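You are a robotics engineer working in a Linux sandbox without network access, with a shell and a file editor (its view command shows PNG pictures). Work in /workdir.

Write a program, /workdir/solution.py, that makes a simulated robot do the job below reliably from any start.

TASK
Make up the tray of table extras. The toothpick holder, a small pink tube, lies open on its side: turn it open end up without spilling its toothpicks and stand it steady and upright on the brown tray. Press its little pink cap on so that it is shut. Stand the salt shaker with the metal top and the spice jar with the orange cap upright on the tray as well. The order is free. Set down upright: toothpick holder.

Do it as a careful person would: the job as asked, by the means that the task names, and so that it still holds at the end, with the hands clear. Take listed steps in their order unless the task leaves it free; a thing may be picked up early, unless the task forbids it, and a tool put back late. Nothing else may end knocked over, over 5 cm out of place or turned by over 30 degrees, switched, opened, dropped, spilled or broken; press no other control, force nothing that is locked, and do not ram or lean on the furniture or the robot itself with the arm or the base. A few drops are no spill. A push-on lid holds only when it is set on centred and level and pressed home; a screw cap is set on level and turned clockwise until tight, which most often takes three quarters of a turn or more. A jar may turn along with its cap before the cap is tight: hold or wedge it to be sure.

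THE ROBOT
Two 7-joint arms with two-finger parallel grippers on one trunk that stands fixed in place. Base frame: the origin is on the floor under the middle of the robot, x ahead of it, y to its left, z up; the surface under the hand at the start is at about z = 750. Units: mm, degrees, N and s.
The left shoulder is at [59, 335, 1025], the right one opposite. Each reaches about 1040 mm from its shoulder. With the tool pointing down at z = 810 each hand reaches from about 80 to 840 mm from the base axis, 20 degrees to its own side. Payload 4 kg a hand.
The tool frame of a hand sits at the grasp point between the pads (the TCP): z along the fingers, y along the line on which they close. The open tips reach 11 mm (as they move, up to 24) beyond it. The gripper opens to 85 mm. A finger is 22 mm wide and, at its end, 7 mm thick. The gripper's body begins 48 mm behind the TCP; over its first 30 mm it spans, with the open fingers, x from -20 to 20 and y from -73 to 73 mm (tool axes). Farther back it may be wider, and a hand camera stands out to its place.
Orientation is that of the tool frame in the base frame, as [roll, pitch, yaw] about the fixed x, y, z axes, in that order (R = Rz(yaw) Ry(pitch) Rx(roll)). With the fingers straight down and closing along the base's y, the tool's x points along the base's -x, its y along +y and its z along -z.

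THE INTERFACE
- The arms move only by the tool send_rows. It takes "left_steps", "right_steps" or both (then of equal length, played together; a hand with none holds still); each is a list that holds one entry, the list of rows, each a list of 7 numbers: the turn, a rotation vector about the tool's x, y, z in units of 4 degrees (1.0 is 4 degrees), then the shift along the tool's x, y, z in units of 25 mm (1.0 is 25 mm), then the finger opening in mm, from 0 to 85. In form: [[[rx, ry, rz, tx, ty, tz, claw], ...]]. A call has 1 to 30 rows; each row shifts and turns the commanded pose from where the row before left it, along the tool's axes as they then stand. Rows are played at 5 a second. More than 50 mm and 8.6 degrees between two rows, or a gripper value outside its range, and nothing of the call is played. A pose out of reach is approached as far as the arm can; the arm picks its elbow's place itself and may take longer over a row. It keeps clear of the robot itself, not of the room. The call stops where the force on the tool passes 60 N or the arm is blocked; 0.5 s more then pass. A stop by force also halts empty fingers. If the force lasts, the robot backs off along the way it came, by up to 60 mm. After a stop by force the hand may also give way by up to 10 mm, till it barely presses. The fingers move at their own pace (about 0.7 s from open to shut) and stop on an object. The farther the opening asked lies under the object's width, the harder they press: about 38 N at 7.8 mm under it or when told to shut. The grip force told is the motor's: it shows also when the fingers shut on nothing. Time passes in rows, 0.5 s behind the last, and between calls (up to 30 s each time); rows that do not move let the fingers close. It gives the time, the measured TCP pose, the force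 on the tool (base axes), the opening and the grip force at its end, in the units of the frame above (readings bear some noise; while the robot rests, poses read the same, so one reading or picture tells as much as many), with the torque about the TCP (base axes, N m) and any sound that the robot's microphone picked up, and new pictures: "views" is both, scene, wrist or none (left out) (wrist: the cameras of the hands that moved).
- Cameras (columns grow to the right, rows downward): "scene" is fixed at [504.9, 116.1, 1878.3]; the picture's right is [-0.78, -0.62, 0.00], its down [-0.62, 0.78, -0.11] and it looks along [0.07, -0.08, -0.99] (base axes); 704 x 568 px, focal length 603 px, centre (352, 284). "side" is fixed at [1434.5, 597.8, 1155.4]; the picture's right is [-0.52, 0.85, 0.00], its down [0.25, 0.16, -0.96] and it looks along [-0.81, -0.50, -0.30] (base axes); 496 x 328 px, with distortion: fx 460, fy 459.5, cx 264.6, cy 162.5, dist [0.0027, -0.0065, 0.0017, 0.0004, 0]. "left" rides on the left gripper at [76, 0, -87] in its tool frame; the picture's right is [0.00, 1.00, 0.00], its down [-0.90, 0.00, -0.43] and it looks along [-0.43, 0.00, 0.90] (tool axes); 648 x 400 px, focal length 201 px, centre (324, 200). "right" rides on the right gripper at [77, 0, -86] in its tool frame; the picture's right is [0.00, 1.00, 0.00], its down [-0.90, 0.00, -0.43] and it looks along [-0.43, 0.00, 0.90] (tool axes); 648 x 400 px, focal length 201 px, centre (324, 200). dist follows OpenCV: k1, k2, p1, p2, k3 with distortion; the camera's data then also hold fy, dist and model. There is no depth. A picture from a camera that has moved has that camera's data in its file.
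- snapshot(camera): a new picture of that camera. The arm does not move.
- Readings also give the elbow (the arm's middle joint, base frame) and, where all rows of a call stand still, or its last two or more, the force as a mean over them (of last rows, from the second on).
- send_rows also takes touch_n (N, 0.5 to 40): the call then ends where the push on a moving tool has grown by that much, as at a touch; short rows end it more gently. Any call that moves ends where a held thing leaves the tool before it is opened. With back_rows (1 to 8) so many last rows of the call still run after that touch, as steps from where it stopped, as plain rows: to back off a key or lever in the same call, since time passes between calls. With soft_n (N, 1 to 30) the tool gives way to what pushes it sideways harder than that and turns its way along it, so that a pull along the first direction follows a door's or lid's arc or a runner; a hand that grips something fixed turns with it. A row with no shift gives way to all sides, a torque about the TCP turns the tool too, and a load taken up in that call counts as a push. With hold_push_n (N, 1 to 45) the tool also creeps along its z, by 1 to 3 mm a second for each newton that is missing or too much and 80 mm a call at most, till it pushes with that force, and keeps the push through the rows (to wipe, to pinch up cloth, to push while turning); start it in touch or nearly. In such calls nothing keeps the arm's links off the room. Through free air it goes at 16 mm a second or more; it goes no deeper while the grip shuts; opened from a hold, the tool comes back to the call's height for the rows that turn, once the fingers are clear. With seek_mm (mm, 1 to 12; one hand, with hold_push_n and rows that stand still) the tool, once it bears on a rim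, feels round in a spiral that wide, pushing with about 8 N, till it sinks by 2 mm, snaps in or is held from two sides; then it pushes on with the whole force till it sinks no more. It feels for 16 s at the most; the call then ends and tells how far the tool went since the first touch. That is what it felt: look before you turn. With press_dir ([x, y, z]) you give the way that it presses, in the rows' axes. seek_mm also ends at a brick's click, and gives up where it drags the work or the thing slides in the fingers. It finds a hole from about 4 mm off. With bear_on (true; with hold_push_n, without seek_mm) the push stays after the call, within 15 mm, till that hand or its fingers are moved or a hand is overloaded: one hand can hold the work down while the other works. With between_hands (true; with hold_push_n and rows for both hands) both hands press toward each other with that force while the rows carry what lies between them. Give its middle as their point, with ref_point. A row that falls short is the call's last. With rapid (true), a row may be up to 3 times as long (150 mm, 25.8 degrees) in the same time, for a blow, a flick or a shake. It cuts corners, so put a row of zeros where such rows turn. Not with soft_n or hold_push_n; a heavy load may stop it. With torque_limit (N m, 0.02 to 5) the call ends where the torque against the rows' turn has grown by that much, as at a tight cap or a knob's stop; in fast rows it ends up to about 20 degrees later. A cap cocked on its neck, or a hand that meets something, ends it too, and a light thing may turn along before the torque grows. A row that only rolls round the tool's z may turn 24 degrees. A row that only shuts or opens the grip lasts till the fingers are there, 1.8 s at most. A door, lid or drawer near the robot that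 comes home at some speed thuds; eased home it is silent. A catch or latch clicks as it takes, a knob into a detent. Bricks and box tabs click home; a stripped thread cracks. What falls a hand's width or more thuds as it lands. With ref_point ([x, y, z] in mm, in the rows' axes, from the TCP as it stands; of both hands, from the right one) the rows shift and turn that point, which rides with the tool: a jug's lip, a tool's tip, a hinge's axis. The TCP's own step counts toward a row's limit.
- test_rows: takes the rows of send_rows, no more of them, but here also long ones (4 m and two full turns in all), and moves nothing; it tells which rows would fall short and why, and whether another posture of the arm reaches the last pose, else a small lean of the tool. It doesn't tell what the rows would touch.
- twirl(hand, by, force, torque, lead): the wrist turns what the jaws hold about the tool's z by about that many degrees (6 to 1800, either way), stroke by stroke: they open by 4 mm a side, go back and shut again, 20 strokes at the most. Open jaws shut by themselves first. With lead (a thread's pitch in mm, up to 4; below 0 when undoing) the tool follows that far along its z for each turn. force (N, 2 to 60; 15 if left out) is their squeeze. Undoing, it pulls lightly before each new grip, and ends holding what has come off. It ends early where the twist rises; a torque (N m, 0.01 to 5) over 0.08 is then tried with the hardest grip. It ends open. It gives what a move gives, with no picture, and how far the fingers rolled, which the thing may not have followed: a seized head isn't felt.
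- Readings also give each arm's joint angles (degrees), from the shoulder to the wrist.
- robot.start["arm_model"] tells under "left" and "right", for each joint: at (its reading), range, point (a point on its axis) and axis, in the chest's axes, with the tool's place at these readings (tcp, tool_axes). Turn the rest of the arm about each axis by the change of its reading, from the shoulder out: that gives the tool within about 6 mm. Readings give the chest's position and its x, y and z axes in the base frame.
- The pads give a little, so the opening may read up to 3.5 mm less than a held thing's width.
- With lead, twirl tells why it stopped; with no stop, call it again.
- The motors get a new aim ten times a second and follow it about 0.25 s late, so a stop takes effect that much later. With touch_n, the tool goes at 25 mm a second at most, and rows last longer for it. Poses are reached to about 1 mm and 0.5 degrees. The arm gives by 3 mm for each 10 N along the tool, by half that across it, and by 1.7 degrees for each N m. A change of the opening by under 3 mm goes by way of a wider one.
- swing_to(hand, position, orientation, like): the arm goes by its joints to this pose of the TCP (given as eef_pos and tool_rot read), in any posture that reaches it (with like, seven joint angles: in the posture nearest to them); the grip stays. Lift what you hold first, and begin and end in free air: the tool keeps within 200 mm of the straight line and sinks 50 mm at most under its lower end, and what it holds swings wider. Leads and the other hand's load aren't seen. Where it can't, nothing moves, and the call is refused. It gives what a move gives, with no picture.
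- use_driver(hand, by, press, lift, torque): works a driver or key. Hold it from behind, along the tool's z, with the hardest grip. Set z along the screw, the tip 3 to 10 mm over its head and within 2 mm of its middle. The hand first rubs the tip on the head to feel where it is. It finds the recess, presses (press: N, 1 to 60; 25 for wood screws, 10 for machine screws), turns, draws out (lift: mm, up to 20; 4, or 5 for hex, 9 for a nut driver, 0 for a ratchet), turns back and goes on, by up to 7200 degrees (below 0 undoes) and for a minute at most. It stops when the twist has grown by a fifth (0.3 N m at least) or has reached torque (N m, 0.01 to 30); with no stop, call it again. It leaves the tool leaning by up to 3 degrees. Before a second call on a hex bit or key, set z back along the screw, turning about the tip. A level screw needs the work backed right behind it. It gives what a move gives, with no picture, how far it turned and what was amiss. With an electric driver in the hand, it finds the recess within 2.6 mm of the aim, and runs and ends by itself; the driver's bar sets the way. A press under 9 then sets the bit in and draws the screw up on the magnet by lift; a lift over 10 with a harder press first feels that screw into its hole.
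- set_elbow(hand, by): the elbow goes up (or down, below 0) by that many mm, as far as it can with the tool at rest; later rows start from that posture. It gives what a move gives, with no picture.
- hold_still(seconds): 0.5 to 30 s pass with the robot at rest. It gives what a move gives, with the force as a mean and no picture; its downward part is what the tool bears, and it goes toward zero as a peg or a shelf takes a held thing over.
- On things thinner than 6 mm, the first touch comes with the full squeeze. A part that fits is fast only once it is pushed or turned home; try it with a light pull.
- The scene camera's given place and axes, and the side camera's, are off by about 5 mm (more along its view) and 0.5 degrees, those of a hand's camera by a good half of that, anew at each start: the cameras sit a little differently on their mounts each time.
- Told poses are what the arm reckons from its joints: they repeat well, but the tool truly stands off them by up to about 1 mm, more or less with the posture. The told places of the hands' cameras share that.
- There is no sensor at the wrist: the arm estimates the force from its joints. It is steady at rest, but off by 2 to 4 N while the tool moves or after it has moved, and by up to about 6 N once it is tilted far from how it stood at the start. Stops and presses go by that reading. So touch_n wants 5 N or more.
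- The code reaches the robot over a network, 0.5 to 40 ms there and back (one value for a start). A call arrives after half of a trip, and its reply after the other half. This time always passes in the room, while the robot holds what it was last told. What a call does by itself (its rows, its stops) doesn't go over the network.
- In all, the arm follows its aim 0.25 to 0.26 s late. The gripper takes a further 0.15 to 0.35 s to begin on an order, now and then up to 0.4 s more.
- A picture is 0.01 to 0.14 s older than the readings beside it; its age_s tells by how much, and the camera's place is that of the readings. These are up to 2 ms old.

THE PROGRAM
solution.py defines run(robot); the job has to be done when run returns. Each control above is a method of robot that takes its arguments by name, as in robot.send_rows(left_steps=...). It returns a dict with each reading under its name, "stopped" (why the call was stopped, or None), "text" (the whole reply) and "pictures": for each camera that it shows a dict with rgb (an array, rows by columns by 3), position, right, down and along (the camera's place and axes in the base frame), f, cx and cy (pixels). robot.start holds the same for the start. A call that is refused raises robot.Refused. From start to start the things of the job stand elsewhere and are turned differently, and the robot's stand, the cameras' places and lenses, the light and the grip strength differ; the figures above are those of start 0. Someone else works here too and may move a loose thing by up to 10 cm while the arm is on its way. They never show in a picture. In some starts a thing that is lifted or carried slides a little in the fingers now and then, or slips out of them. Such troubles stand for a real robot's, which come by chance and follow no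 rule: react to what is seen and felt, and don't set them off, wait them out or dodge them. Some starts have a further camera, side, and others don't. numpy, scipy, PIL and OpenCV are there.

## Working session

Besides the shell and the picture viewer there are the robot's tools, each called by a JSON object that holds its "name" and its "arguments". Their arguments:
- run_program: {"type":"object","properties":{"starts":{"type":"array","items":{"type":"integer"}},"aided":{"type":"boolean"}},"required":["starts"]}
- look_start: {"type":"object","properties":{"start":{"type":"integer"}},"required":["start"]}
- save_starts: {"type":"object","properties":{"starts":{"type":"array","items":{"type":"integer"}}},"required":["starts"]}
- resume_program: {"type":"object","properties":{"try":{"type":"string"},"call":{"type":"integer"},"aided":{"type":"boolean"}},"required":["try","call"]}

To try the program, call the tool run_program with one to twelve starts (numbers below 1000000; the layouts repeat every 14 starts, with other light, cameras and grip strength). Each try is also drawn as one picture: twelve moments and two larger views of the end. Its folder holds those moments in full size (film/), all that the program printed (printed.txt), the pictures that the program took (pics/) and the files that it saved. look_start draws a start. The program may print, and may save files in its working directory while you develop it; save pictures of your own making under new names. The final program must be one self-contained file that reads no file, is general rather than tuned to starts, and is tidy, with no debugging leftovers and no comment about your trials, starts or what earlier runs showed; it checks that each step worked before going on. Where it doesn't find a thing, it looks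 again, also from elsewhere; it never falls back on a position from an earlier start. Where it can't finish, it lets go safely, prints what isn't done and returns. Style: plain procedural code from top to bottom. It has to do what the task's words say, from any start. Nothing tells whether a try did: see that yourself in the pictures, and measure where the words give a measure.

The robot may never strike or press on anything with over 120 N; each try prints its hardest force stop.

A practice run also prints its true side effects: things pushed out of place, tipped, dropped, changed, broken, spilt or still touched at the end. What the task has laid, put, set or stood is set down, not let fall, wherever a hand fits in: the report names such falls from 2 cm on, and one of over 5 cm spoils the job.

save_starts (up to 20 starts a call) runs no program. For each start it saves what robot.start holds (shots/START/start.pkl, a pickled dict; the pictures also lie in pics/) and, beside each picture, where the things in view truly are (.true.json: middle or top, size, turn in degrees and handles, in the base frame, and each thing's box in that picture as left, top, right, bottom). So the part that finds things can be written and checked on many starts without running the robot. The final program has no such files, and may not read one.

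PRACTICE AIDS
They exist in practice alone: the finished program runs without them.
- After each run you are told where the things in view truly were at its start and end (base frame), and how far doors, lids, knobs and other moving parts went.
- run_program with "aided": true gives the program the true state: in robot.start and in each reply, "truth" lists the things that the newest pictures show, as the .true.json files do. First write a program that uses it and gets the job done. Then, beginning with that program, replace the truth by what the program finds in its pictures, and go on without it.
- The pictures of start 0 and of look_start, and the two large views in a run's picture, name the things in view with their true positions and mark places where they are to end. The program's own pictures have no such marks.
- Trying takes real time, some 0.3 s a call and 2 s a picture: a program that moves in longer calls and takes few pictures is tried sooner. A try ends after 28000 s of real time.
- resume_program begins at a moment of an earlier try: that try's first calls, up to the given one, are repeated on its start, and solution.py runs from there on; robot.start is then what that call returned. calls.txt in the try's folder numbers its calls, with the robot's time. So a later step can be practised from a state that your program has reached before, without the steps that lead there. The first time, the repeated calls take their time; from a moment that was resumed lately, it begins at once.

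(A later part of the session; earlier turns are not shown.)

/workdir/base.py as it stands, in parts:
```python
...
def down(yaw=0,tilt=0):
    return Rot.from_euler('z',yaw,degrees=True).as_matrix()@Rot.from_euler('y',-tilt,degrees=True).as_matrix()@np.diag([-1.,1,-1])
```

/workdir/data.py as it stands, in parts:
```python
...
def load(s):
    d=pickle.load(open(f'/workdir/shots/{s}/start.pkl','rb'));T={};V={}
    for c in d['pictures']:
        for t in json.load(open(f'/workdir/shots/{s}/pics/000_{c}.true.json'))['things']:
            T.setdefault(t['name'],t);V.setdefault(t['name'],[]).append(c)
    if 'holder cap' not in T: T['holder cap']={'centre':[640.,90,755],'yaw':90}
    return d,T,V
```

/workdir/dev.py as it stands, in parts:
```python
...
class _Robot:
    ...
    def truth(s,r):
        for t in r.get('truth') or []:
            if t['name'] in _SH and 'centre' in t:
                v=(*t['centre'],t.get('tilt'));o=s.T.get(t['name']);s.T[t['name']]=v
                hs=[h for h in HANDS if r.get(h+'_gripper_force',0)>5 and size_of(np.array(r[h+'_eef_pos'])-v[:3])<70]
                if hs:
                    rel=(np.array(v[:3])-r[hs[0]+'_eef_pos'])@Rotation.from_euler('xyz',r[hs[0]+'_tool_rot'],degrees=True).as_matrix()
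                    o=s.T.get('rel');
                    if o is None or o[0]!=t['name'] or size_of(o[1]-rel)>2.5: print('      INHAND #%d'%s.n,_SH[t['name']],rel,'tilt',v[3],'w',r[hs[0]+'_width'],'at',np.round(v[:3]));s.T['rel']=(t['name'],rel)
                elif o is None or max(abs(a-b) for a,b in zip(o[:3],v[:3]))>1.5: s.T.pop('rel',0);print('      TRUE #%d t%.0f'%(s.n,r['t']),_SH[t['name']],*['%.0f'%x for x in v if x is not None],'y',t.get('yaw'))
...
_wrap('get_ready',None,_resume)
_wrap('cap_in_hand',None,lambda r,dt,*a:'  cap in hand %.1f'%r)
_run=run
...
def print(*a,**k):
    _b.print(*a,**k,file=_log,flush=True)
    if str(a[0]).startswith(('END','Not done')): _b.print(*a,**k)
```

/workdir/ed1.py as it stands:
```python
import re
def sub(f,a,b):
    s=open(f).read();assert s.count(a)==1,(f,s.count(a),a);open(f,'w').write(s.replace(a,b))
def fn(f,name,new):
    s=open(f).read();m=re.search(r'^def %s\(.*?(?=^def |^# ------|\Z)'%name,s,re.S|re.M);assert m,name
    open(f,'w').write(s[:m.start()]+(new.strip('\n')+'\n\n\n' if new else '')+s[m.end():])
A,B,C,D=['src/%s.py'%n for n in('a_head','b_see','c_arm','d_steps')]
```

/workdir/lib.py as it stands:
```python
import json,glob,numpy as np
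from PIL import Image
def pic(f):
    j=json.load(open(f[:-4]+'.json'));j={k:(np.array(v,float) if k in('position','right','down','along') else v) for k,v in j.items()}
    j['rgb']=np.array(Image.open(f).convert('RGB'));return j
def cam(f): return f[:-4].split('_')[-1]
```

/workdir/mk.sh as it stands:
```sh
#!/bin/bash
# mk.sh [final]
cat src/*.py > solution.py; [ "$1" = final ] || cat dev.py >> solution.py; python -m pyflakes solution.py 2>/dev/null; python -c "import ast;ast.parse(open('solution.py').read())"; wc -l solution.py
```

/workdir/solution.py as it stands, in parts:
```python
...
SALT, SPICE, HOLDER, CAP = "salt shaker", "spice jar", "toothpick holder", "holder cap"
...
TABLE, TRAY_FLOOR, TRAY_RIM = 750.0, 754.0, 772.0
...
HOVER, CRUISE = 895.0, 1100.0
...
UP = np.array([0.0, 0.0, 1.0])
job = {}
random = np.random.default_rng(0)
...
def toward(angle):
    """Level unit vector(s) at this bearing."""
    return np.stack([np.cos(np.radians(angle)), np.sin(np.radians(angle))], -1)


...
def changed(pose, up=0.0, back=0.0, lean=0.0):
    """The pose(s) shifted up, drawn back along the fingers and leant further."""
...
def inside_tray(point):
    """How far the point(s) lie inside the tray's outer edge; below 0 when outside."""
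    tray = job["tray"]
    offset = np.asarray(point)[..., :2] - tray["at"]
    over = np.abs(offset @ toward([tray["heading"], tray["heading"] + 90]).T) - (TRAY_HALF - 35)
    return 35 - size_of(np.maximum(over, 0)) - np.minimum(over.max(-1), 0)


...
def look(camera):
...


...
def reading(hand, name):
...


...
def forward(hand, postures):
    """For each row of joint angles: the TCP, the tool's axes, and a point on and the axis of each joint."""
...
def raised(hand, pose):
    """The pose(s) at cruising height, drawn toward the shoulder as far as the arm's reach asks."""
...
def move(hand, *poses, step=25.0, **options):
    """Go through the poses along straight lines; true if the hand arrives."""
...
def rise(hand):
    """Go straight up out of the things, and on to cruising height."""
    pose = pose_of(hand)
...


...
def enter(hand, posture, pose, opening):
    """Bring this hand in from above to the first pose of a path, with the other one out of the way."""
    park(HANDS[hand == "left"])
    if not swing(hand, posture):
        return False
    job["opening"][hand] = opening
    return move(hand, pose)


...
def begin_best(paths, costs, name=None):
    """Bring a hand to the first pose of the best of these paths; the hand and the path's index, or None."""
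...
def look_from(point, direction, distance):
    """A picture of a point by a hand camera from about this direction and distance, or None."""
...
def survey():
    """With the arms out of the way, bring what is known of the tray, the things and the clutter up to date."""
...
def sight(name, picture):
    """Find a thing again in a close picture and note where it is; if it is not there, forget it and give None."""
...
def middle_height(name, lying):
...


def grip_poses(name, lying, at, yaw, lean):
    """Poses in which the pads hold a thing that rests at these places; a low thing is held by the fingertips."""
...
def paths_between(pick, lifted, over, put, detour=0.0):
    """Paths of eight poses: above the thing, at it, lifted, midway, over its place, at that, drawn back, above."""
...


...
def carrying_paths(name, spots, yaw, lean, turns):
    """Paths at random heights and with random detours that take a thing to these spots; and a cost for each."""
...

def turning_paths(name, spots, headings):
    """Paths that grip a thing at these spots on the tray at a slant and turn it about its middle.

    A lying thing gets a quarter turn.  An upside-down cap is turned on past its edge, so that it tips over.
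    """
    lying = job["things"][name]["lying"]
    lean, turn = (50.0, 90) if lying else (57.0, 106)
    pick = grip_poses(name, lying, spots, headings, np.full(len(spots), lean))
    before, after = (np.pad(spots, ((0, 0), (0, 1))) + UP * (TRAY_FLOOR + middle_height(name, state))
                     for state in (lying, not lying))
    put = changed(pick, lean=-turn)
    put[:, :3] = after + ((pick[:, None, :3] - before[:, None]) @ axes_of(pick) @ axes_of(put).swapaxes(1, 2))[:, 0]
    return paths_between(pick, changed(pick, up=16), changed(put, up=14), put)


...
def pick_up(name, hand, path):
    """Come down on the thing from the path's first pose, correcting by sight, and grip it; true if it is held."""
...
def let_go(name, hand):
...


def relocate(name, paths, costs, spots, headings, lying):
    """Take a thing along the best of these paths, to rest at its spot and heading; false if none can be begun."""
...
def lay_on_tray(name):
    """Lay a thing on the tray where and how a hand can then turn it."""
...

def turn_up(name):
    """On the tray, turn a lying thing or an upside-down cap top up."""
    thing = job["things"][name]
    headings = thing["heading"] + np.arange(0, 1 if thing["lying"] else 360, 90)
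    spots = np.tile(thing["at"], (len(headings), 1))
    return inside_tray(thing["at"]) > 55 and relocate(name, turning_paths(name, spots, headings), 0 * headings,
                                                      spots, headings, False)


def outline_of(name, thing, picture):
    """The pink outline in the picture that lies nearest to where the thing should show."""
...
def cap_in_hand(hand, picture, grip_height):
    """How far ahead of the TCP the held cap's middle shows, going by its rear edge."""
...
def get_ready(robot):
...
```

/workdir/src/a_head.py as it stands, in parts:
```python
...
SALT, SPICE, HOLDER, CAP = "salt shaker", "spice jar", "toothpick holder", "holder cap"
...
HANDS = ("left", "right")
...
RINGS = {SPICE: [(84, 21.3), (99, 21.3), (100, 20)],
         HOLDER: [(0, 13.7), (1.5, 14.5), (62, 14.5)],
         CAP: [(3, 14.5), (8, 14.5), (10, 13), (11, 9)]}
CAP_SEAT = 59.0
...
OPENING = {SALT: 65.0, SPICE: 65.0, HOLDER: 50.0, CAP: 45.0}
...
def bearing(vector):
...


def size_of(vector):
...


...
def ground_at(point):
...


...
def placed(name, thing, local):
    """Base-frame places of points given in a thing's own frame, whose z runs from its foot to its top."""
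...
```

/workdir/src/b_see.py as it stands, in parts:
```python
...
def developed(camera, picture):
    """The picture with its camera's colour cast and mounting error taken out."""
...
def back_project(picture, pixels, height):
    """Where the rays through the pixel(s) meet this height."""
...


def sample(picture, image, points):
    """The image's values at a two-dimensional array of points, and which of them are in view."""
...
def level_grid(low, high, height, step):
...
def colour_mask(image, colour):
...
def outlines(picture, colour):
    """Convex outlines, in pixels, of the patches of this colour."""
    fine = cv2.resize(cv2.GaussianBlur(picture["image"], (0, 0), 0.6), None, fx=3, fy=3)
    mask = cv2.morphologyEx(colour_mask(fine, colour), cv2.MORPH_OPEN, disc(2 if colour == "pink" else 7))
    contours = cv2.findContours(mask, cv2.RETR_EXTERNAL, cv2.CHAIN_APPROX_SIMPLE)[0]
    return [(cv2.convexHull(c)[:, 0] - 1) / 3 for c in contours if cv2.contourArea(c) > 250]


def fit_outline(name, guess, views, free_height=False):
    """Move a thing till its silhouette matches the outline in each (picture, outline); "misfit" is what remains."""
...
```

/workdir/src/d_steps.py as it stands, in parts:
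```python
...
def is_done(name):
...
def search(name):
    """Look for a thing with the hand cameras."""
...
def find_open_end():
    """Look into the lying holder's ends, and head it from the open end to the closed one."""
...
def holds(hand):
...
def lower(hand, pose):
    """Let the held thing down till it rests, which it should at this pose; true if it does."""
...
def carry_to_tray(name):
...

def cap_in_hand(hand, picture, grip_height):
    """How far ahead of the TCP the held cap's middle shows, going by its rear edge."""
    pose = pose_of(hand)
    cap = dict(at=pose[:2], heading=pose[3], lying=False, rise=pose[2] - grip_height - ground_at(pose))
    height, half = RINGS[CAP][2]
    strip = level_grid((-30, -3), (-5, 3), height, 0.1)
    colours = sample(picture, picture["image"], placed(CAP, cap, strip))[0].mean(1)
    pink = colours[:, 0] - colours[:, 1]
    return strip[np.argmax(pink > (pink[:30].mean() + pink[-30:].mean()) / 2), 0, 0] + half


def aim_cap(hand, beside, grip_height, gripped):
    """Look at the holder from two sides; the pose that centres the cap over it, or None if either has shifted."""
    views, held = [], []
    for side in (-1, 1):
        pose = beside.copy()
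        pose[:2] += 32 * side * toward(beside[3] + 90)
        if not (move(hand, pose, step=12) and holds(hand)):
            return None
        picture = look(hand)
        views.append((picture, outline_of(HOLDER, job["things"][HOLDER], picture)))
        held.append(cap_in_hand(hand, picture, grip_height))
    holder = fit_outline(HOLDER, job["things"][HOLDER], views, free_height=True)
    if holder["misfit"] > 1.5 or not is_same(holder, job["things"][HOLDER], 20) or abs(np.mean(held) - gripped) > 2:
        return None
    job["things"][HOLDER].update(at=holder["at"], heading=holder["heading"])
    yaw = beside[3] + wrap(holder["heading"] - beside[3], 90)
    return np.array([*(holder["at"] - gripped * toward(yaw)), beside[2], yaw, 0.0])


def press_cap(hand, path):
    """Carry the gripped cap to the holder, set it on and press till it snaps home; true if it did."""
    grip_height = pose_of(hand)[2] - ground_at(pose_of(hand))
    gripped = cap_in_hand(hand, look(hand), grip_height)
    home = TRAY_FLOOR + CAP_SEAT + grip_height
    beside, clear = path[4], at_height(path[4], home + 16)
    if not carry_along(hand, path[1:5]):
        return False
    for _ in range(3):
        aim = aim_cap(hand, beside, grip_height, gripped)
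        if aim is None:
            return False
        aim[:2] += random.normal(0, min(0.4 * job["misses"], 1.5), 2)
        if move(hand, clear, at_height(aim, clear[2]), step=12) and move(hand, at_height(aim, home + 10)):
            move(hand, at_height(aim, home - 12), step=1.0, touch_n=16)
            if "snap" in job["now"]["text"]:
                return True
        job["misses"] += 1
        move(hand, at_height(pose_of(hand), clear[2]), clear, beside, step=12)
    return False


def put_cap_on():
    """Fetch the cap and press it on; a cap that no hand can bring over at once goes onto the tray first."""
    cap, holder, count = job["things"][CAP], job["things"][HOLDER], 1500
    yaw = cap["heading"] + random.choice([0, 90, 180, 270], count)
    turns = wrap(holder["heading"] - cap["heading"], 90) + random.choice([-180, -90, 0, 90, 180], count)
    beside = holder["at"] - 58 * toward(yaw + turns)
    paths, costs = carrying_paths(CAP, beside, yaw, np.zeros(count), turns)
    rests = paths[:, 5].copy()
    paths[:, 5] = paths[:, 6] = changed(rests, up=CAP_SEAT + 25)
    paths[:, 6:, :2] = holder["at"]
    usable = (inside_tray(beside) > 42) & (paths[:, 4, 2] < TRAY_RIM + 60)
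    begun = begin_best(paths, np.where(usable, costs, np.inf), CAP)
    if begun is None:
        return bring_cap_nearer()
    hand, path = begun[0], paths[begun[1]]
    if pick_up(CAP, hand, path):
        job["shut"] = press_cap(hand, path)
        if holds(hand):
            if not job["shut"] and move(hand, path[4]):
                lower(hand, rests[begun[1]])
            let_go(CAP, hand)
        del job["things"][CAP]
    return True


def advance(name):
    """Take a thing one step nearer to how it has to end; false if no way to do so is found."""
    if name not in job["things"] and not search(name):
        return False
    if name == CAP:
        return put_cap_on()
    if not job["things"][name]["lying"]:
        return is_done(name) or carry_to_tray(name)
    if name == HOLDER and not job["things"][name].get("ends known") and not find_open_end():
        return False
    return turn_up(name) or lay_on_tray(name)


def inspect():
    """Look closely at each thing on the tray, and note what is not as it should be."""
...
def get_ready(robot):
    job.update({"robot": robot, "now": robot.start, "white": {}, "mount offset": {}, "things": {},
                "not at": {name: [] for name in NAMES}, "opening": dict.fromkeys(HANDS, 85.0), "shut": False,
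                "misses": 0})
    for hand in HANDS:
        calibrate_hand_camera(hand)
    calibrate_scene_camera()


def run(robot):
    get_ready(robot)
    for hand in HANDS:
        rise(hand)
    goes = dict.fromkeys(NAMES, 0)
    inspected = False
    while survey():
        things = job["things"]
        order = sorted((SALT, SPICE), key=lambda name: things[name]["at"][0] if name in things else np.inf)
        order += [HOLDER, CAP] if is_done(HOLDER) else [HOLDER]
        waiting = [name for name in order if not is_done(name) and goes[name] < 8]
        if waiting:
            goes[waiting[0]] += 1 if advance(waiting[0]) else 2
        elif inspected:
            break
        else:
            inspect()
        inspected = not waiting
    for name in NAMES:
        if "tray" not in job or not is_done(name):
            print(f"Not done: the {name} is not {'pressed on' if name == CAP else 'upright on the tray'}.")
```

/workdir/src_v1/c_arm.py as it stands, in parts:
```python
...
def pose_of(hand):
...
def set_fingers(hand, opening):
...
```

```bash
cd /workdir; cat > ed3.py <<'E'
from ed1 import *
fn(C,'swing','''
def swing_once(hand, posture):
    """Go to a posture by the joints, or to one like it that keeps the hand high; false if that is refused."""
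    while forward(hand, posture[None])[0][0, 2] < CRUISE - 10 and posture[1] > -60:
        posture[1] -= 3
    tcp, axes = forward(hand, posture[None])[:2]
    orientation = Rotation.from_matrix(axes[0]).as_euler("xyz", degrees=True)
    try:
        job["now"] = job["robot"].swing_to(hand=hand, position=tcp[0].tolist(), orientation=orientation.tolist(),
                                           like=posture.tolist())
    except job["robot"].Refused:
        return False
    return not job["now"]["stopped"]


def swing(hand, goal):
    """Take the arm in stages to a posture, or nearly, with the hand high over the table; true if it gets there."""
    rise(hand)
    start = reading(hand, "joint angles")
    stages = int(np.abs(goal - start).max() / 60) + 1
    for stage in range(1, stages + 1):
        there = any(swing_once(hand, start + (goal - start) * (stage - short) / stages) for short in (0, 0.2, 0.4))
    return there
''')
sub(C,'''    return move(hand, pose)
''','''    return move(hand, raised(hand, pose), pose)
''')
fn(D,'turning_paths','''
def turning_paths(name, spots, headings):
    """Paths that grip a thing at these spots on the tray at a slant and give it a quarter turn about its middle."""
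    lying = job["things"][name]["lying"]
    before, after = middle_height(name, lying), middle_height(name, not lying)
    pick = grip_poses(name, lying, spots, headings, np.full(len(spots), 50.0))
    behind = max(11, 28 - after)
    pick[:, :2] = spots - behind * toward(headings)
    put = changed(pick, lean=-90)
    put[:, :2] = spots + (pick[:, 2:3] - TRAY_FLOOR - before) * toward(headings)
    put[:, 2] = TRAY_FLOOR + after + behind
    return paths_between(pick, changed(pick, up=16), changed(put, up=14), put)
''')
fn(D,'turn_up','''
def turn_up(name):
    """On the tray, turn a lying thing top up, or tip an upside-down cap onto its edge."""
    thing = job["things"][name]
    headings = thing["heading"] + np.arange(0, 1 if thing["lying"] else 360, 90)
    spots = np.tile(thing["at"], (len(headings), 1))
    thing["ends known"] = True
    return inside_tray(thing["at"]) > 55 and relocate(name, turning_paths(name, spots, headings), 0 * headings,
                                                      spots, headings, not thing["lying"])
''')
sub('dev.py',"if r.get(h+'_gripper_force',0)>5 and size_of","if t['name']!='canteen tray' and r.get(h+'_width',0)>5 and r.get(h+'_gripper_force',0)>5 and size_of")
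E
python ed3.py; cat > x2.py <<'E'


def T(n=CAP):
    r=job['robot'].snapshot(camera='scene');t=[t for t in r['truth'] if t['name']==n];print('   T',n,[(t['centre'],t.get('tilt'),t.get('yaw')) for t in t]);return t[0]['tilt'] if t else -1
def views():
    c=job['things'][CAP]['at']
    for d,dist in((UP,190),(np.array([-.5,0,.86]),220)):
        p=look_from(np.array([*c,760]),d,dist)
        if p: sight(CAP,p)
def inhand():
    cap=job['things'][CAP];n=200
    yaw=cap['heading']+random.choice([0,90,180,270],n)
    paths,costs=carrying_paths(CAP,np.tile(cap['at'],(n,1)),yaw,np.zeros(n),np.zeros(n))
    b=begin_best(paths,costs,CAP)
    if b and pick_up(CAP,b[0],paths[b[1]]):
        cap_in_hand(b[0],look(b[0]),26.4);let_go(CAP,b[0])
def run(robot):
    get_ready(_Robot(robot));survey();state=0
    for k in range(10):
        if not turn_up(CAP): print('LAY',lay_on_tray(CAP))
        survey();tilt=T()
        if tilt>=0 and abs(tilt-state)>170:
            state=tilt;print('VIEWS',tilt);views();inhand();survey()
            if tilt<10:break
E
./mk.sh; cat x2.py >> solution.py
```

```text
1163 solution.py
```

{"name": "run_program", "arguments": {"starts": [15,18,21], "aided": true}}

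```text
start 15: the program ran to its end; ended at 463 s after 269 calls; force stops 0; side effects: none; picture: runs/017_start15/film.png
truly, at the start (base frame, mm): toothpick holder middle [429.0, -161.0, 764.0], turned -45.0 degrees; canteen tray middle [539.0, 73.0, 761.0], turned 5.0 degrees; salt shaker middle [930.0, 147.0, 794.0], turned 25.0 degrees; spice jar middle [941.0, -89.0, 800.0], turned -154.0 degrees; jug lid middle [632.0, -402.0, 970.0], turned 28.0 degrees; curry plate middle [446.0, -317.0, 764.0], turned -50.0 degrees; water jug middle [610.0, -414.0, 859.0], turned 28.0 degrees; holder cap middle [610.0, -140.0, 755.0], turned -90.0 degrees; yoghurt plate middle [446.0, -505.0, 764.0], turned -15.0 degrees; chicken scrap middle [780.0, -232.0, 765.0], turned -117.0 degrees; chicken bone middle [795.0, -239.0, 766.0], turned -142.0 degrees; chicken scrap middle [801.0, -259.0, 767.0], turned -70.0 degrees; flatbread piece middle [815.0, -242.0, 758.0]; jug lid middle [701.0, -570.0, 997.0], turned 2.0 degrees; chicken scrap middle [822.0, -245.0, 765.0], turned -105.0 degrees; bread plate middle [825.0, -255.0, 764.0], turned -80.0 degrees
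truly, at the end (base frame, mm): toothpick holder middle [429.0, -161.0, 764.0], turned -45.0 degrees; canteen tray middle [539.0, 73.0, 761.0], turned 5.0 degrees; salt shaker middle [930.0, 147.0, 794.0], turned 25.0 degrees; spice jar middle [941.0, -89.0, 800.0], turned -154.0 degrees

start 18: the program ran to its end; ended at 459 s after 269 calls; force stops 0; side effects: none; picture: runs/017_start18/film.png
truly, at the start (base frame, mm): toothpick holder middle [429.0, -111.0, 764.0], turned -45.0 degrees; canteen tray middle [561.0, 242.0, 761.0], turned 86.0 degrees; salt shaker middle [683.0, -51.0, 794.0], turned 166.0 degrees; spice jar middle [891.0, 43.0, 800.0], turned -180.0 degrees; holder cap middle [610.0, -90.0, 755.0], turned -90.0 degrees; jug lid middle [632.0, -352.0, 970.0], turned 28.0 degrees; curry plate middle [446.0, -267.0, 764.0], turned -50.0 degrees; water jug middle [610.0, -364.0, 859.0], turned 28.0 degrees; chicken scrap middle [780.0, -182.0, 765.0], turned -117.0 degrees; chicken bone middle [795.0, -189.0, 766.0], turned -142.0 degrees; chicken scrap middle [801.0, -209.0, 767.0], turned -70.0 degrees; flatbread piece middle [815.0, -192.0, 758.0]; chicken scrap middle [822.0, -195.0, 765.0], turned -105.0 degrees; bread plate middle [825.0, -205.0, 764.0], turned -80.0 degrees; yoghurt plate middle [446.0, -455.0, 764.0], turned -15.0 degrees; serving spoon middle [867.0, -207.0, 780.0], turned -125.0 degrees
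truly, at the end (base frame, mm): toothpick holder middle [429.0, -111.0, 764.0], turned -45.0 degrees; canteen tray middle [561.0, 242.0, 761.0], turned 86.0 degrees; salt shaker middle [683.0, -51.0, 794.0], turned 166.0 degrees; spice jar middle [891.0, 43.0, 800.0], turned -180.0 degrees

start 21: the program ran to its end; ended at 430 s after 258 calls; force stops 0; side effects: none; picture: runs/017_start21/film.png
truly, at the start (base frame, mm): toothpick holder middle [821.0, 111.0, 764.0], turned 135.0 degrees; canteen tray middle [704.0, -191.0, 761.0], turned 6.0 degrees; salt shaker middle [214.0, 102.0, 794.0], turned -143.0 degrees; spice jar middle [327.0, -37.0, 800.0], turned 64.0 degrees; serving spoon middle [383.0, 207.0, 780.0], turned 56.0 degrees; jug lid middle [617.0, 353.0, 970.0], turned -152.0 degrees; lid middle [327.0, -37.0, 844.0], turned 64.0 degrees; chicken bone middle [455.0, 189.0, 766.0], turned 38.0 degrees; chicken scrap middle [428.0, 195.0, 765.0], turned 75.0 degrees; chicken scrap middle [449.0, 209.0, 767.0], turned 110.0 degrees; chicken scrap middle [470.0, 182.0, 765.0], turned 63.0 degrees; bread plate middle [425.0, 205.0, 764.0], turned 100.0 degrees; flatbread piece middle [435.0, 192.0, 758.0]; water jug middle [640.0, 364.0, 859.0], turned -152.0 degrees; chicken piece middle [342.0, 378.0, 777.0], turned 130.0 degrees; food tub middle [351.0, 395.0, 788.0], turned 129.0 degrees
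truly, at the end (base frame, mm): toothpick holder middle [821.0, 111.0, 764.0], turned 135.0 degrees; canteen tray middle [704.0, -191.0, 761.0], turned 6.0 degrees; salt shaker middle [214.0, 102.0, 794.0], turned -143.0 degrees; spice jar middle [327.0, -37.0, 800.0], turned 64.0 degrees; lid middle [327.0, -37.0, 844.0], turned 64.0 degrees; jug lid middle [549.0, 520.0, 997.0], turned -178.0 degrees; tub lid middle [275.0, 600.0, 754.0], turned 98.0 degrees; chicken piece middle [343.0, 416.0, 776.0], turned 152.0 degrees; food tub middle [351.0, 395.0, 788.0], turned 129.0 degrees; chicken piece middle [342.0, 378.0, 777.0], turned 130.0 degrees; potato piece middle [373.0, 397.0, 777.0], turned 52.0 degrees; underplate middle [348.0, 391.0, 764.0], turned 110.0 degrees
```

```bash
cd /workdir; for d in $(ls -d runs/* | tail -3); do echo $d; grep "  T \|LAY\|VIEWS\|REFUSED\|in hand\|FAILED\|left the" $d/log.txt | cut -c1-120; done
```

```text
runs/017_start15
LAY True
   T holder cap []
   T holder cap []
   T holder cap []
   T holder cap []
   T holder cap []
   T holder cap []
   T holder cap []
   T holder cap []
   T holder cap []
   T holder cap []
runs/017_start18
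LAY True
   T holder cap []
   T holder cap []
   T holder cap []
   T holder cap []
   T holder cap []
   T holder cap []
   T holder cap []
   T holder cap []
   T holder cap []
   T holder cap []
runs/017_start21
LAY True
   T holder cap []
   #55 t99 send_rows r [ 553.4 -199.1  795.8] F [-0.3, -1.1, 0.2] w 0.0 stopped in row 2 (right hand): the held thing le
   T holder cap []
   T holder cap []
   #96 t172 send_rows r [ 567.5 -267.2  824.4] F [-0.6, 0.1, 2.2] w 0.0 stopped in row 2 (right hand): the held thing le
   T holder cap []
   T holder cap []
   T holder cap []
   T holder cap []
   T holder cap []
   T holder cap []
   T holder cap []
```

```bash
cd /workdir; for d in $(ls -d runs/* | tail -3); do echo $d; grep "TRUE.*cap\|LAY\|REFUSED\|FAILED\|left the" $d/log.txt | cut -c1-100 | sed 's/ *TRUE //' | tr '\n' ';'; echo; done; grep -n "sight" runs/017_start15/log.txt | cut -c1-70 | head -24;  ls runs/017_start15/pics | grep png | tr '\n' ' '
```

```text
runs/017_start15
#0 t0 cap 610 -140 755 0 y -90.0;LAY True;
runs/017_start18
#0 t0 cap 610 -90 755 0 y -90.0;LAY True;
runs/017_start21
#3 t10 cap 640 90 755 0 y 90.0;LAY True;#54 t97 cap 562 -230 765 28 y 105.0;   #55 t99 send_rows r [ 553.4 -199.1  795.8] F [-0.3, -1.1, 0.2] w 0.0 stopped in row 2 (right hand;#55 t99 cap 567 -246 759 0 y 106.0;   #96 t172 send_rows r [ 567.5 -267.2  824.4] F [-0.6, 0.1, 2.2] w 0.0 stopped in row 2 (right hand;#96 t172 cap 566 -243 768 90 y -166.0;
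10:  #13 t41 sight cap [ 609.2 -139.6] h-0 m0.12 r-0.0
11:  #15 t44 sight cap [ 608.8 -139.8] h-0 m0.12 r-0.0
15:  #30 t68 sight cap [495.   95.6] h43 m0.26 r0.0
19:  #39 t87 sight cap [496.8  97.7] h44 m0.29 r0.0
20:  #41 t90 sight cap [496.1  97.1] h44 m0.29 r0.0
24:  #56 t110 sight cap [493.6  95.1] LYING h134 m0.23 r0.0
27:  #65 t129 sight cap [493.3  96.7] LYING h132 m0.46 r-0.0
28:  #67 t132 sight cap [493.   96.3] LYING h134 m0.36 r-0.0
32:  #82 t152 sight cap [483.8 105.5] LYING h135 m0.22 r-0.0
35:  #91 t172 sight cap [492.5  98.2] h46 m0.26 r0.0
36:  #93 t175 sight cap [492.4  97.7] h45 m0.26 r0.0
40:  #108 t194 sight cap [490.1  96.3] LYING h136 m0.25 r0.0
43:  #117 t214 sight cap [490.   97.3] LYING h134 m0.42 r-0.0
44:  #119 t217 sight cap [489.4  98. ] LYING h135 m0.50 r0.0
48:  #134 t237 sight cap [481.  104.3] LYING h138 m0.20 r-0.0
51:  #143 t257 sight cap [489.   97.7] h49 m0.27 r0.0
52:  #145 t260 sight cap [489.2  97.7] h47 m0.29 r0.0
56:  #160 t280 sight cap [488.5  96.6] LYING h140 m0.24 r0.0
59:  #169 t300 sight cap [487.   98.7] LYING h137 m0.51 r-0.0
60:  #171 t304 sight cap [486.9  98.9] LYING h139 m0.39 r-0.0
64:  #186 t323 sight cap [479.1 104.1] LYING h141 m0.21 r-0.0
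67:  #195 t343 sight cap [488.9  97.1] h48 m0.26 r0.0
68:  #197 t346 sight cap [488.5  97.2] h49 m0.25 r0.0
72:  #212 t366 sight cap [488.5  96.2] LYING h142 m0.27 r0.0
000_left.png 000_right.png 000_scene.png 000_side.png 012_scene.png 018_left.png 020_left.png 039_left.png 045_scene.png 046_scene.png 051_right.png 054_right.png 072_right.png 077_scene.png 078_scene.png 083_right.png 085_right.png 103_right.png 108_scene.png 109_scene.png 114_right.png 116_right.png 133_right.png 138_scene.png 139_scene.png 143_right.png 146_right.png 162_right.png 167_scene.png 168_scene.png 172_right.png 174_right.png 191_right.png 195_scene.png 196_scene.png 200_right.png 202_right.png 219_right.png 223_scene.png 224_scene.png 228_right.png 230_right.png 246_right.png 251_scene.png 252_scene.png 256_right.png 258_right.png 274_right.png 279_scene.png 280_scene.png 284_right.png 286_right.png 302_right.png 306_scene.png 307_scene.png 
```

```bash
cd /workdir; cat > t15.py <<'E'
import glob,pickle,re,sys
exec(open('src/a_head.py').read());exec(open('src/b_see.py').read())
from lib import *
from PIL import ImageDraw
ims=[]
for d in sys.argv[1:]:
    job.clear();job.update({'white':{}, 'mount offset':{}, 'shut':False})
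    for f in sorted(glob.glob(d+'/pics/*.png')):
        if cam(f) not in('left','right') or '/000_' in f:continue
        p=developed(cam(f),pic(f))
        O=[o for o in outlines(p,'pink') if 150<o[:,0].mean()<500]
        if not O: continue
        o=min(O,key=lambda o:size_of(o.mean(0)-[324,170]));c=(o.max(0)+o.min(0))/2;r=np.ptp(o,axis=0).max()*.65
        im=Image.fromarray(p['rgb']).resize((130,130),Image.BICUBIC,box=(c[0]-r,max(c[1]-r,0),c[0]+r,c[1]+r));ImageDraw.Draw(im).text((1,1),f.split('/')[-1][:3]+' %d'%(r/.65));ims.append(im)
    while len(ims)%12: ims.append(Image.new('RGB',(130,130)))
o=Image.new('RGB',(130*12,130*(len(ims)//12)))
for i,im in enumerate(ims):o.paste(im,(i%12*130,i//12*130))
o.save('v/m.png')
E
rm -f v/m.png; python t15.py runs/017_start15 runs/017_start18
```

```text
(no output)
```

View /workdir/v/m.png

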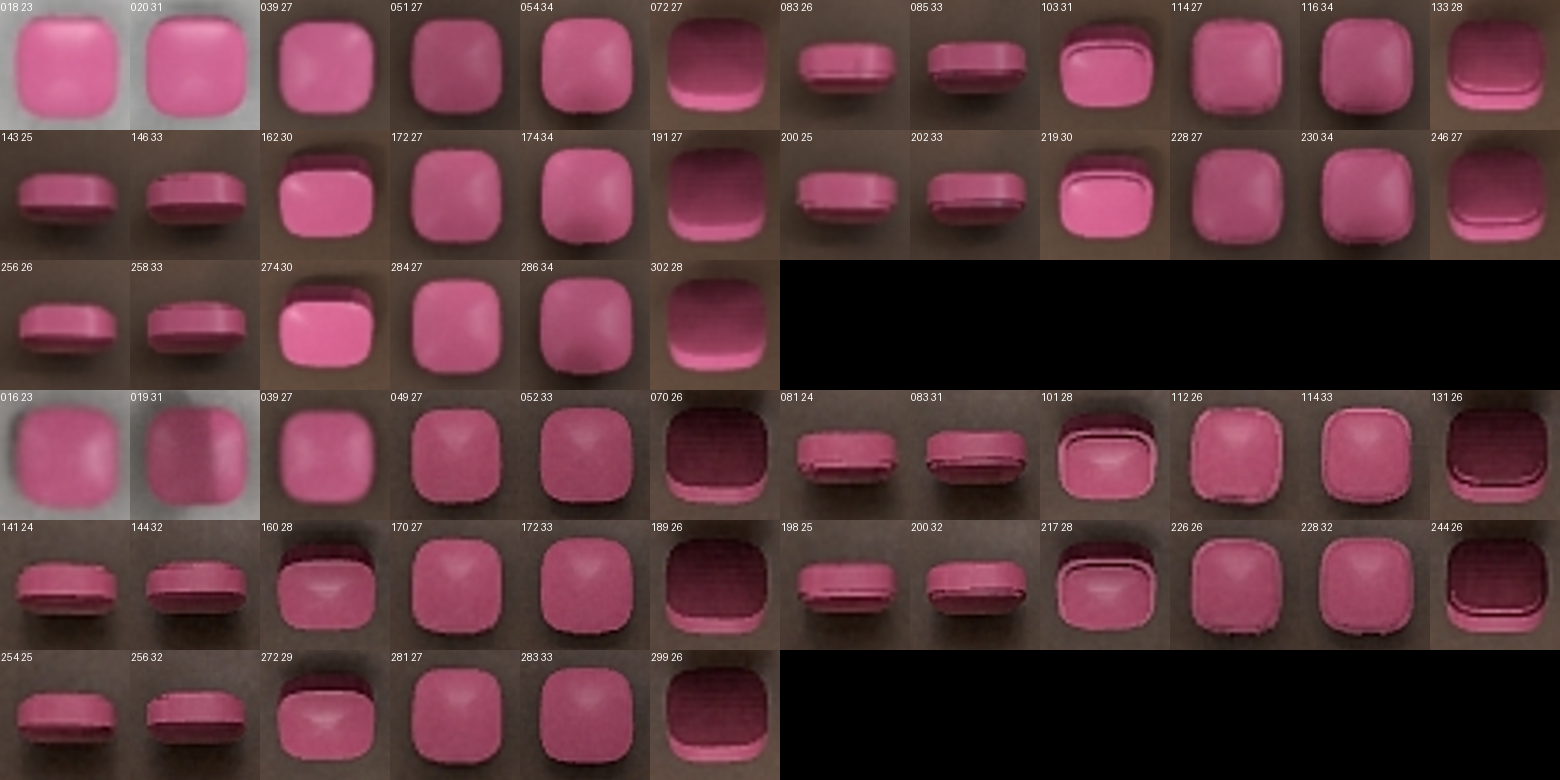

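```bash
cd /workdir; cat > t16.py <<'E'
import glob,pickle,re,sys
exec(open('src/a_head.py').read());exec(open('src/b_see.py').read())
from lib import *
V=[]
for d,fl,ed in (('runs/017_start15',['018','020','039','051','054','162','172','174','274'],['072','083','085','191','200','202','143','146']),('runs/017_start18',['016','019','039','049','052','160','170','172','272'],['070','081','083','189','198','200','141','144'])):
    job.clear();job.update({'white':{}, 'mount offset':{}, 'shut':False})
    m=re.search(r"mount (.*)",open(d+'/log.txt').read()).group(1);job['mount offset']=eval(m,{'array':np.array})
    for n in fl+ed:
        f=glob.glob(d+'/pics/'+n+'_*.png')[0];p=developed(cam(f),pic(f))
        o=min([o for o in outlines(p,'pink')],key=lambda o:size_of(o.mean(0)-[324,170]))
        V.append((p,o,n in ed,0 if n in('016','018','019','020') else 4))
job['white']={}
def score(rings):
    RINGS[CAP]=rings;M=[]
    for p,o,ly,rise in V:
        c=back_project(p,o,754+(14 if ly else 7)).mean(0)
        M.append(min(fit_outline(CAP,dict(at=c,heading=h,lying=ly,rise=rise),[(p,o)])['misfit'] for h in((45,135,225,315) if ly else (0,45))))
    M=np.array(M);L=np.array([v[2] for v in V]);return M[~L].mean().round(3),M[L].mean().round(3),M.max().round(2)
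for r in ([(3,14.5),(8,14.5),(10,13),(11,9)],[(3,14.5),(11,14.5)],[(0,12),(3,14.5),(11,14.5)],[(0,12),(2.5,14.5),(10,14.5),(11,13.7)],[(0,12),(2,14.5),(9.5,14.5),(11,13)],[(0,12.5),(2,14.5),(10.5,14.5)],[(0,12),(3,14.5),(9.5,14.5),(11,13)],[(0,12),(2.5,14.5),(10,14.5)]): print(r,score(r))
E
python t16.py; grep -h -A3 '"holder cap"' shots/0/pics/*scene.true.json | head -1 | cut -c1-10; python -c "
import json;print([t for t in json.load(open('/workdir/shots/0/pics/000_right.true.json'))['things'] if 'holder' in t['name']])"
```

```text
[(3, 14.5), (8, 14.5), (10, 13), (11, 9)] (np.float64(0.248), np.float64(0.397), np.float64(0.56))
[(3, 14.5), (11, 14.5)] (np.float64(0.243), np.float64(0.401), np.float64(0.58))
[(0, 12), (3, 14.5), (11, 14.5)] (np.float64(0.243), np.float64(0.332), np.float64(0.44))
[(0, 12), (2.5, 14.5), (10, 14.5), (11, 13.7)] (np.float64(0.241), np.float64(0.248), np.float64(0.35))
[(0, 12), (2, 14.5), (9.5, 14.5), (11, 13)] (np.float64(0.242), np.float64(0.225), np.float64(0.34))
[(0, 12.5), (2, 14.5), (10.5, 14.5)] (np.float64(0.257), np.float64(0.312), np.float64(0.4))
[(0, 12), (3, 14.5), (9.5, 14.5), (11, 13)] (np.float64(0.231), np.float64(0.22), np.float64(0.33))
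[(0, 12), (2.5, 14.5), (10, 14.5)] (np.float64(0.24), np.float64(0.259), np.float64(0.36))
{"time_s":
[{'name': 'toothpick holder', 'centre': [479.0, -161.0, 764.0], 'size': [29.0, 29.0, 62.0], 'yaw': -45.0, 'tilt': 90, 'foot_top_z': [750.0, 779.0], 'box': [288, 103, 332, 149]}, {'name': 'holder cap', 'centre': [660.0, -140.0, 755.0], 'size': [29.0, 29.0, 11.0], 'yaw': -90.0, 'tilt': 0, 'foot_top_z': [750.0, 761.0], 'box': [317, 219, 332, 234]}]
```

```bash
cd /workdir; sed -i 's/CAP: \[(3, 14.5), (8, 14.5), (10, 13), (11, 9)\]/CAP: [(0, 12), (3, 14.5), (9.5, 14.5), (11, 13)]/' src/a_head.py; cat > t17.py <<'E'
import glob,pickle,re,sys
exec(open('src/a_head.py').read());exec(open('src/b_see.py').read())
from lib import *
def groove(p,cap):
    strip=level_grid((-10,-4),(20,4.1),9.5,0.25)
    s=np.log(sample(p,p['image'][...,0],placed(CAP,cap,strip))[0].mean(1)+0.02)
    n=int(3.5/.25)
    from scipy.ndimage import grey_closing
    d=(grey_closing(s,2*n+1)-s);x=strip[:,0,0];k=(x>6)&(x<15.5)
    return d[k].max(),x[k][d[k].argmax()]
for d,fl in (('runs/017_start15',['103','219','162','274']),('runs/017_start18',['101','217','160','272'])):
    job.clear();job.update({'white':{}, 'mount offset':{}, 'shut':False})
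    m=re.search(r"mount (.*)",open(d+'/log.txt').read()).group(1);job['mount offset']=eval(m,{'array':np.array})
    for n in fl:
        f=glob.glob(d+'/pics/'+n+'_*.png')[0];p=developed(cam(f),pic(f))
        o=min([o for o in outlines(p,'pink')],key=lambda o:size_of(o.mean(0)-[324,170]))
        c=back_project(p,o,760).mean(0);h=bearing(p['position'][:2]-c)
        cap=fit_outline(CAP,dict(at=c,heading=h,lying=False,rise=4),[(p,o)])
        print(f,np.round(groove(p,cap),2))
# in-hand pictures
for d in sorted(glob.glob('runs/014_start[01345]')):
    job.clear();job.update({'white':{}, 'mount offset':{}, 'shut':False})
    m=re.search(r"mount (.*)",open(d+'/log.txt').read()).group(1);job['mount offset']=eval(m,{'array':np.array});out=[]
    for f in sorted(glob.glob(d+'/pics/*.png')):
        if cam(f) not in HANDS: continue
        p=developed(cam(f),pic(f))
        if p['position'][2]>905 or abs(p['along'][2]+0.9)>0.02: continue
        z=np.array([0,0,-1.]);x=-(p['along']-z*(p['along']@z));x/=size_of(x)
        tcp=p['position']-76.5*x+86.5*z
        cap=dict(at=tcp[:2],heading=bearing(x),lying=False,rise=tcp[2]-27.5-750)
        col=sample(p,p['image'],placed(CAP,cap,np.zeros((1,1,3))+[0,0,10]))[0]
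        if colour_mask(col,'pink')[0,0]: out.append('%.2f'%groove(p,cap)[0])
    print(d,*out)
E
python t17.py
```

```text
runs/017_start15/pics/103_right.png [ 0.21 12.5 ]
runs/017_start15/pics/219_right.png [ 0.33 13.  ]
runs/017_start15/pics/162_right.png [0.   6.25]
runs/017_start15/pics/274_right.png [0.   8.75]
runs/017_start18/pics/101_left.png [ 0.77 12.25]
runs/017_start18/pics/217_left.png [ 1.04 12.75]
runs/017_start18/pics/160_left.png [ 0.08 12.25]
runs/017_start18/pics/272_left.png [ 0.1  12.75]
runs/014_start0 0.07
runs/014_start1 0.03 0.01 0.01 0.03 0.02 0.03 0.02 0.02 0.01 0.04 0.03 0.02 0.04 0.01 0.00 0.05 0.01 0.02 0.05 0.02 0.03 0.03 0.02 0.02
runs/014_start3 0.05 0.00 0.00 0.00 0.00 0.00 0.00 0.00 0.00 0.00 0.00 0.00 0.00 0.00 0.00 0.01 0.00 0.00 0.00 0.00 0.00 0.00 0.00 0.00
runs/014_start4 0.05 0.05 0.13 0.00 0.00 0.01 0.08 0.00 0.00 0.06 0.02 0.02 0.06 0.00 0.00 0.01 0.01 0.00 0.02 0.03 0.02 0.07 0.00 0.00
runs/014_start5 0.03 0.03 0.01 0.01 0.02 0.01 0.01 0.02 0.00 0.02 0.05 0.01 0.02 0.03 0.01 0.02 0.03 0.01 0.02 0.03 0.02 0.01 0.32 0.01 0.03 0.20 0.02 0.03
```

```bash
cd /workdir; cat > ed4.py <<'E'
from ed1 import *
fn(D,'cap_in_hand','''
def cap_in_hand(hand, picture, grip_height):
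    """How far ahead of the TCP the held cap's middle shows, and how dark a line runs across the front of its face.

    That line is the wall of the cap's plug, which shows only if the cap is upside down.
    """
    pose = pose_of(hand)
    cap = dict(at=pose[:2], heading=pose[3], lying=False, rise=pose[2] - grip_height - ground_at(pose))
    height, half = RINGS[CAP][2]
    strip = level_grid((-30, -4), (18, 4), height, 0.2)
    ahead, colours = strip[:, 0, 0], sample(picture, picture["image"], placed(CAP, cap, strip))[0].mean(1)
    pink = colours[:, 0] - colours[:, 1]
    middle = ahead[np.argmax(pink > (pink[ahead < -27].mean() + pink[abs(ahead + 7) < 2].mean()) / 2)] + half
    lines = cv2.morphologyEx(np.log(colours[:, :1] + 0.02), cv2.MORPH_BLACKHAT, np.ones((35, 1)))
    return middle, lines[(ahead > 8) & (ahead < 15)].max()
''')
sub(D,'''held.append(cap_in_hand(hand, picture, grip_height))''','''held.append(cap_in_hand(hand, picture, grip_height)[0])''')
sub(D,'''    gripped = cap_in_hand(hand, look(hand), grip_height)
''','''    gripped, line = cap_in_hand(hand, look(hand), grip_height)
    if line > job["plug line"] or job["misses"] == 6:
        job.update({"upside down": True, "plug line": max(job["plug line"], 0.7 * line), "misses": 0})
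        set_fingers(hand, OPENING[CAP])
        return False
''')
sub(D,'''        aim[:2] += random.normal(0, min(0.4 * job["misses"], 1.5), 2)
''','''        aim[:2] += 1.8 * (job["misses"] > 0) * toward(137 * job["misses"])
''')
sub(D,'''        job["shut"] = press_cap(hand, path)
        if holds(hand):
            if not job["shut"] and move(hand, path[4]):
                lower(hand, rests[begun[1]])
            let_go(CAP, hand)
        del job["things"][CAP]
''','''        job["shut"] = press_cap(hand, path)
        if holds(hand) and not job["shut"] and move(hand, path[4]):
            lower(hand, rests[begun[1]])
        let_go(CAP, hand)
        del job["things"][CAP]
''')
fn(D,'advance','''
def advance(name):
    """Take a thing one step nearer to how it has to end; false if no way to do so is found."""
    if name not in job["things"] and not search(name):
        return False
    if not (job["things"][name]["lying"] or name == CAP and job["upside down"]):
        return put_cap_on() if name == CAP else is_done(name) or carry_to_tray(name)
    if name == HOLDER and not job["things"][name].get("ends known") and not find_open_end():
        return False
    if turn_up(name):
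        job["upside down"] = False
        return True
    return lay_on_tray(name)
''')
sub(D,'''"misses": 0})
    for hand in HANDS:
        calibrate''','''"misses": 0, "upside down": False, "plug line": 0.17})
    for hand in HANDS:
        calibrate''')
sub(D,'''goes[name] < 8]''','''goes[name] < 12]''')
sub(B,'''    return [(cv2.convexHull(c)[:, 0] - 1) / 3 for c in contours if cv2.contourArea(c) > 250]''','''    hulls = [cv2.convexHull(contour)[:, 0] for contour in contours if cv2.contourArea(contour) > 250]
    return [(hull - 1) / 3 for hull in hulls if np.all((hull > 0) & (hull < np.array(mask.shape[::-1]) - 1))]''')
sub('dev.py',"'  cap in hand %.1f'%r","'  cap in hand %.1f line %.2f'%r")
E
python ed4.py; ./mk.sh
```

```text
1173 solution.py
```

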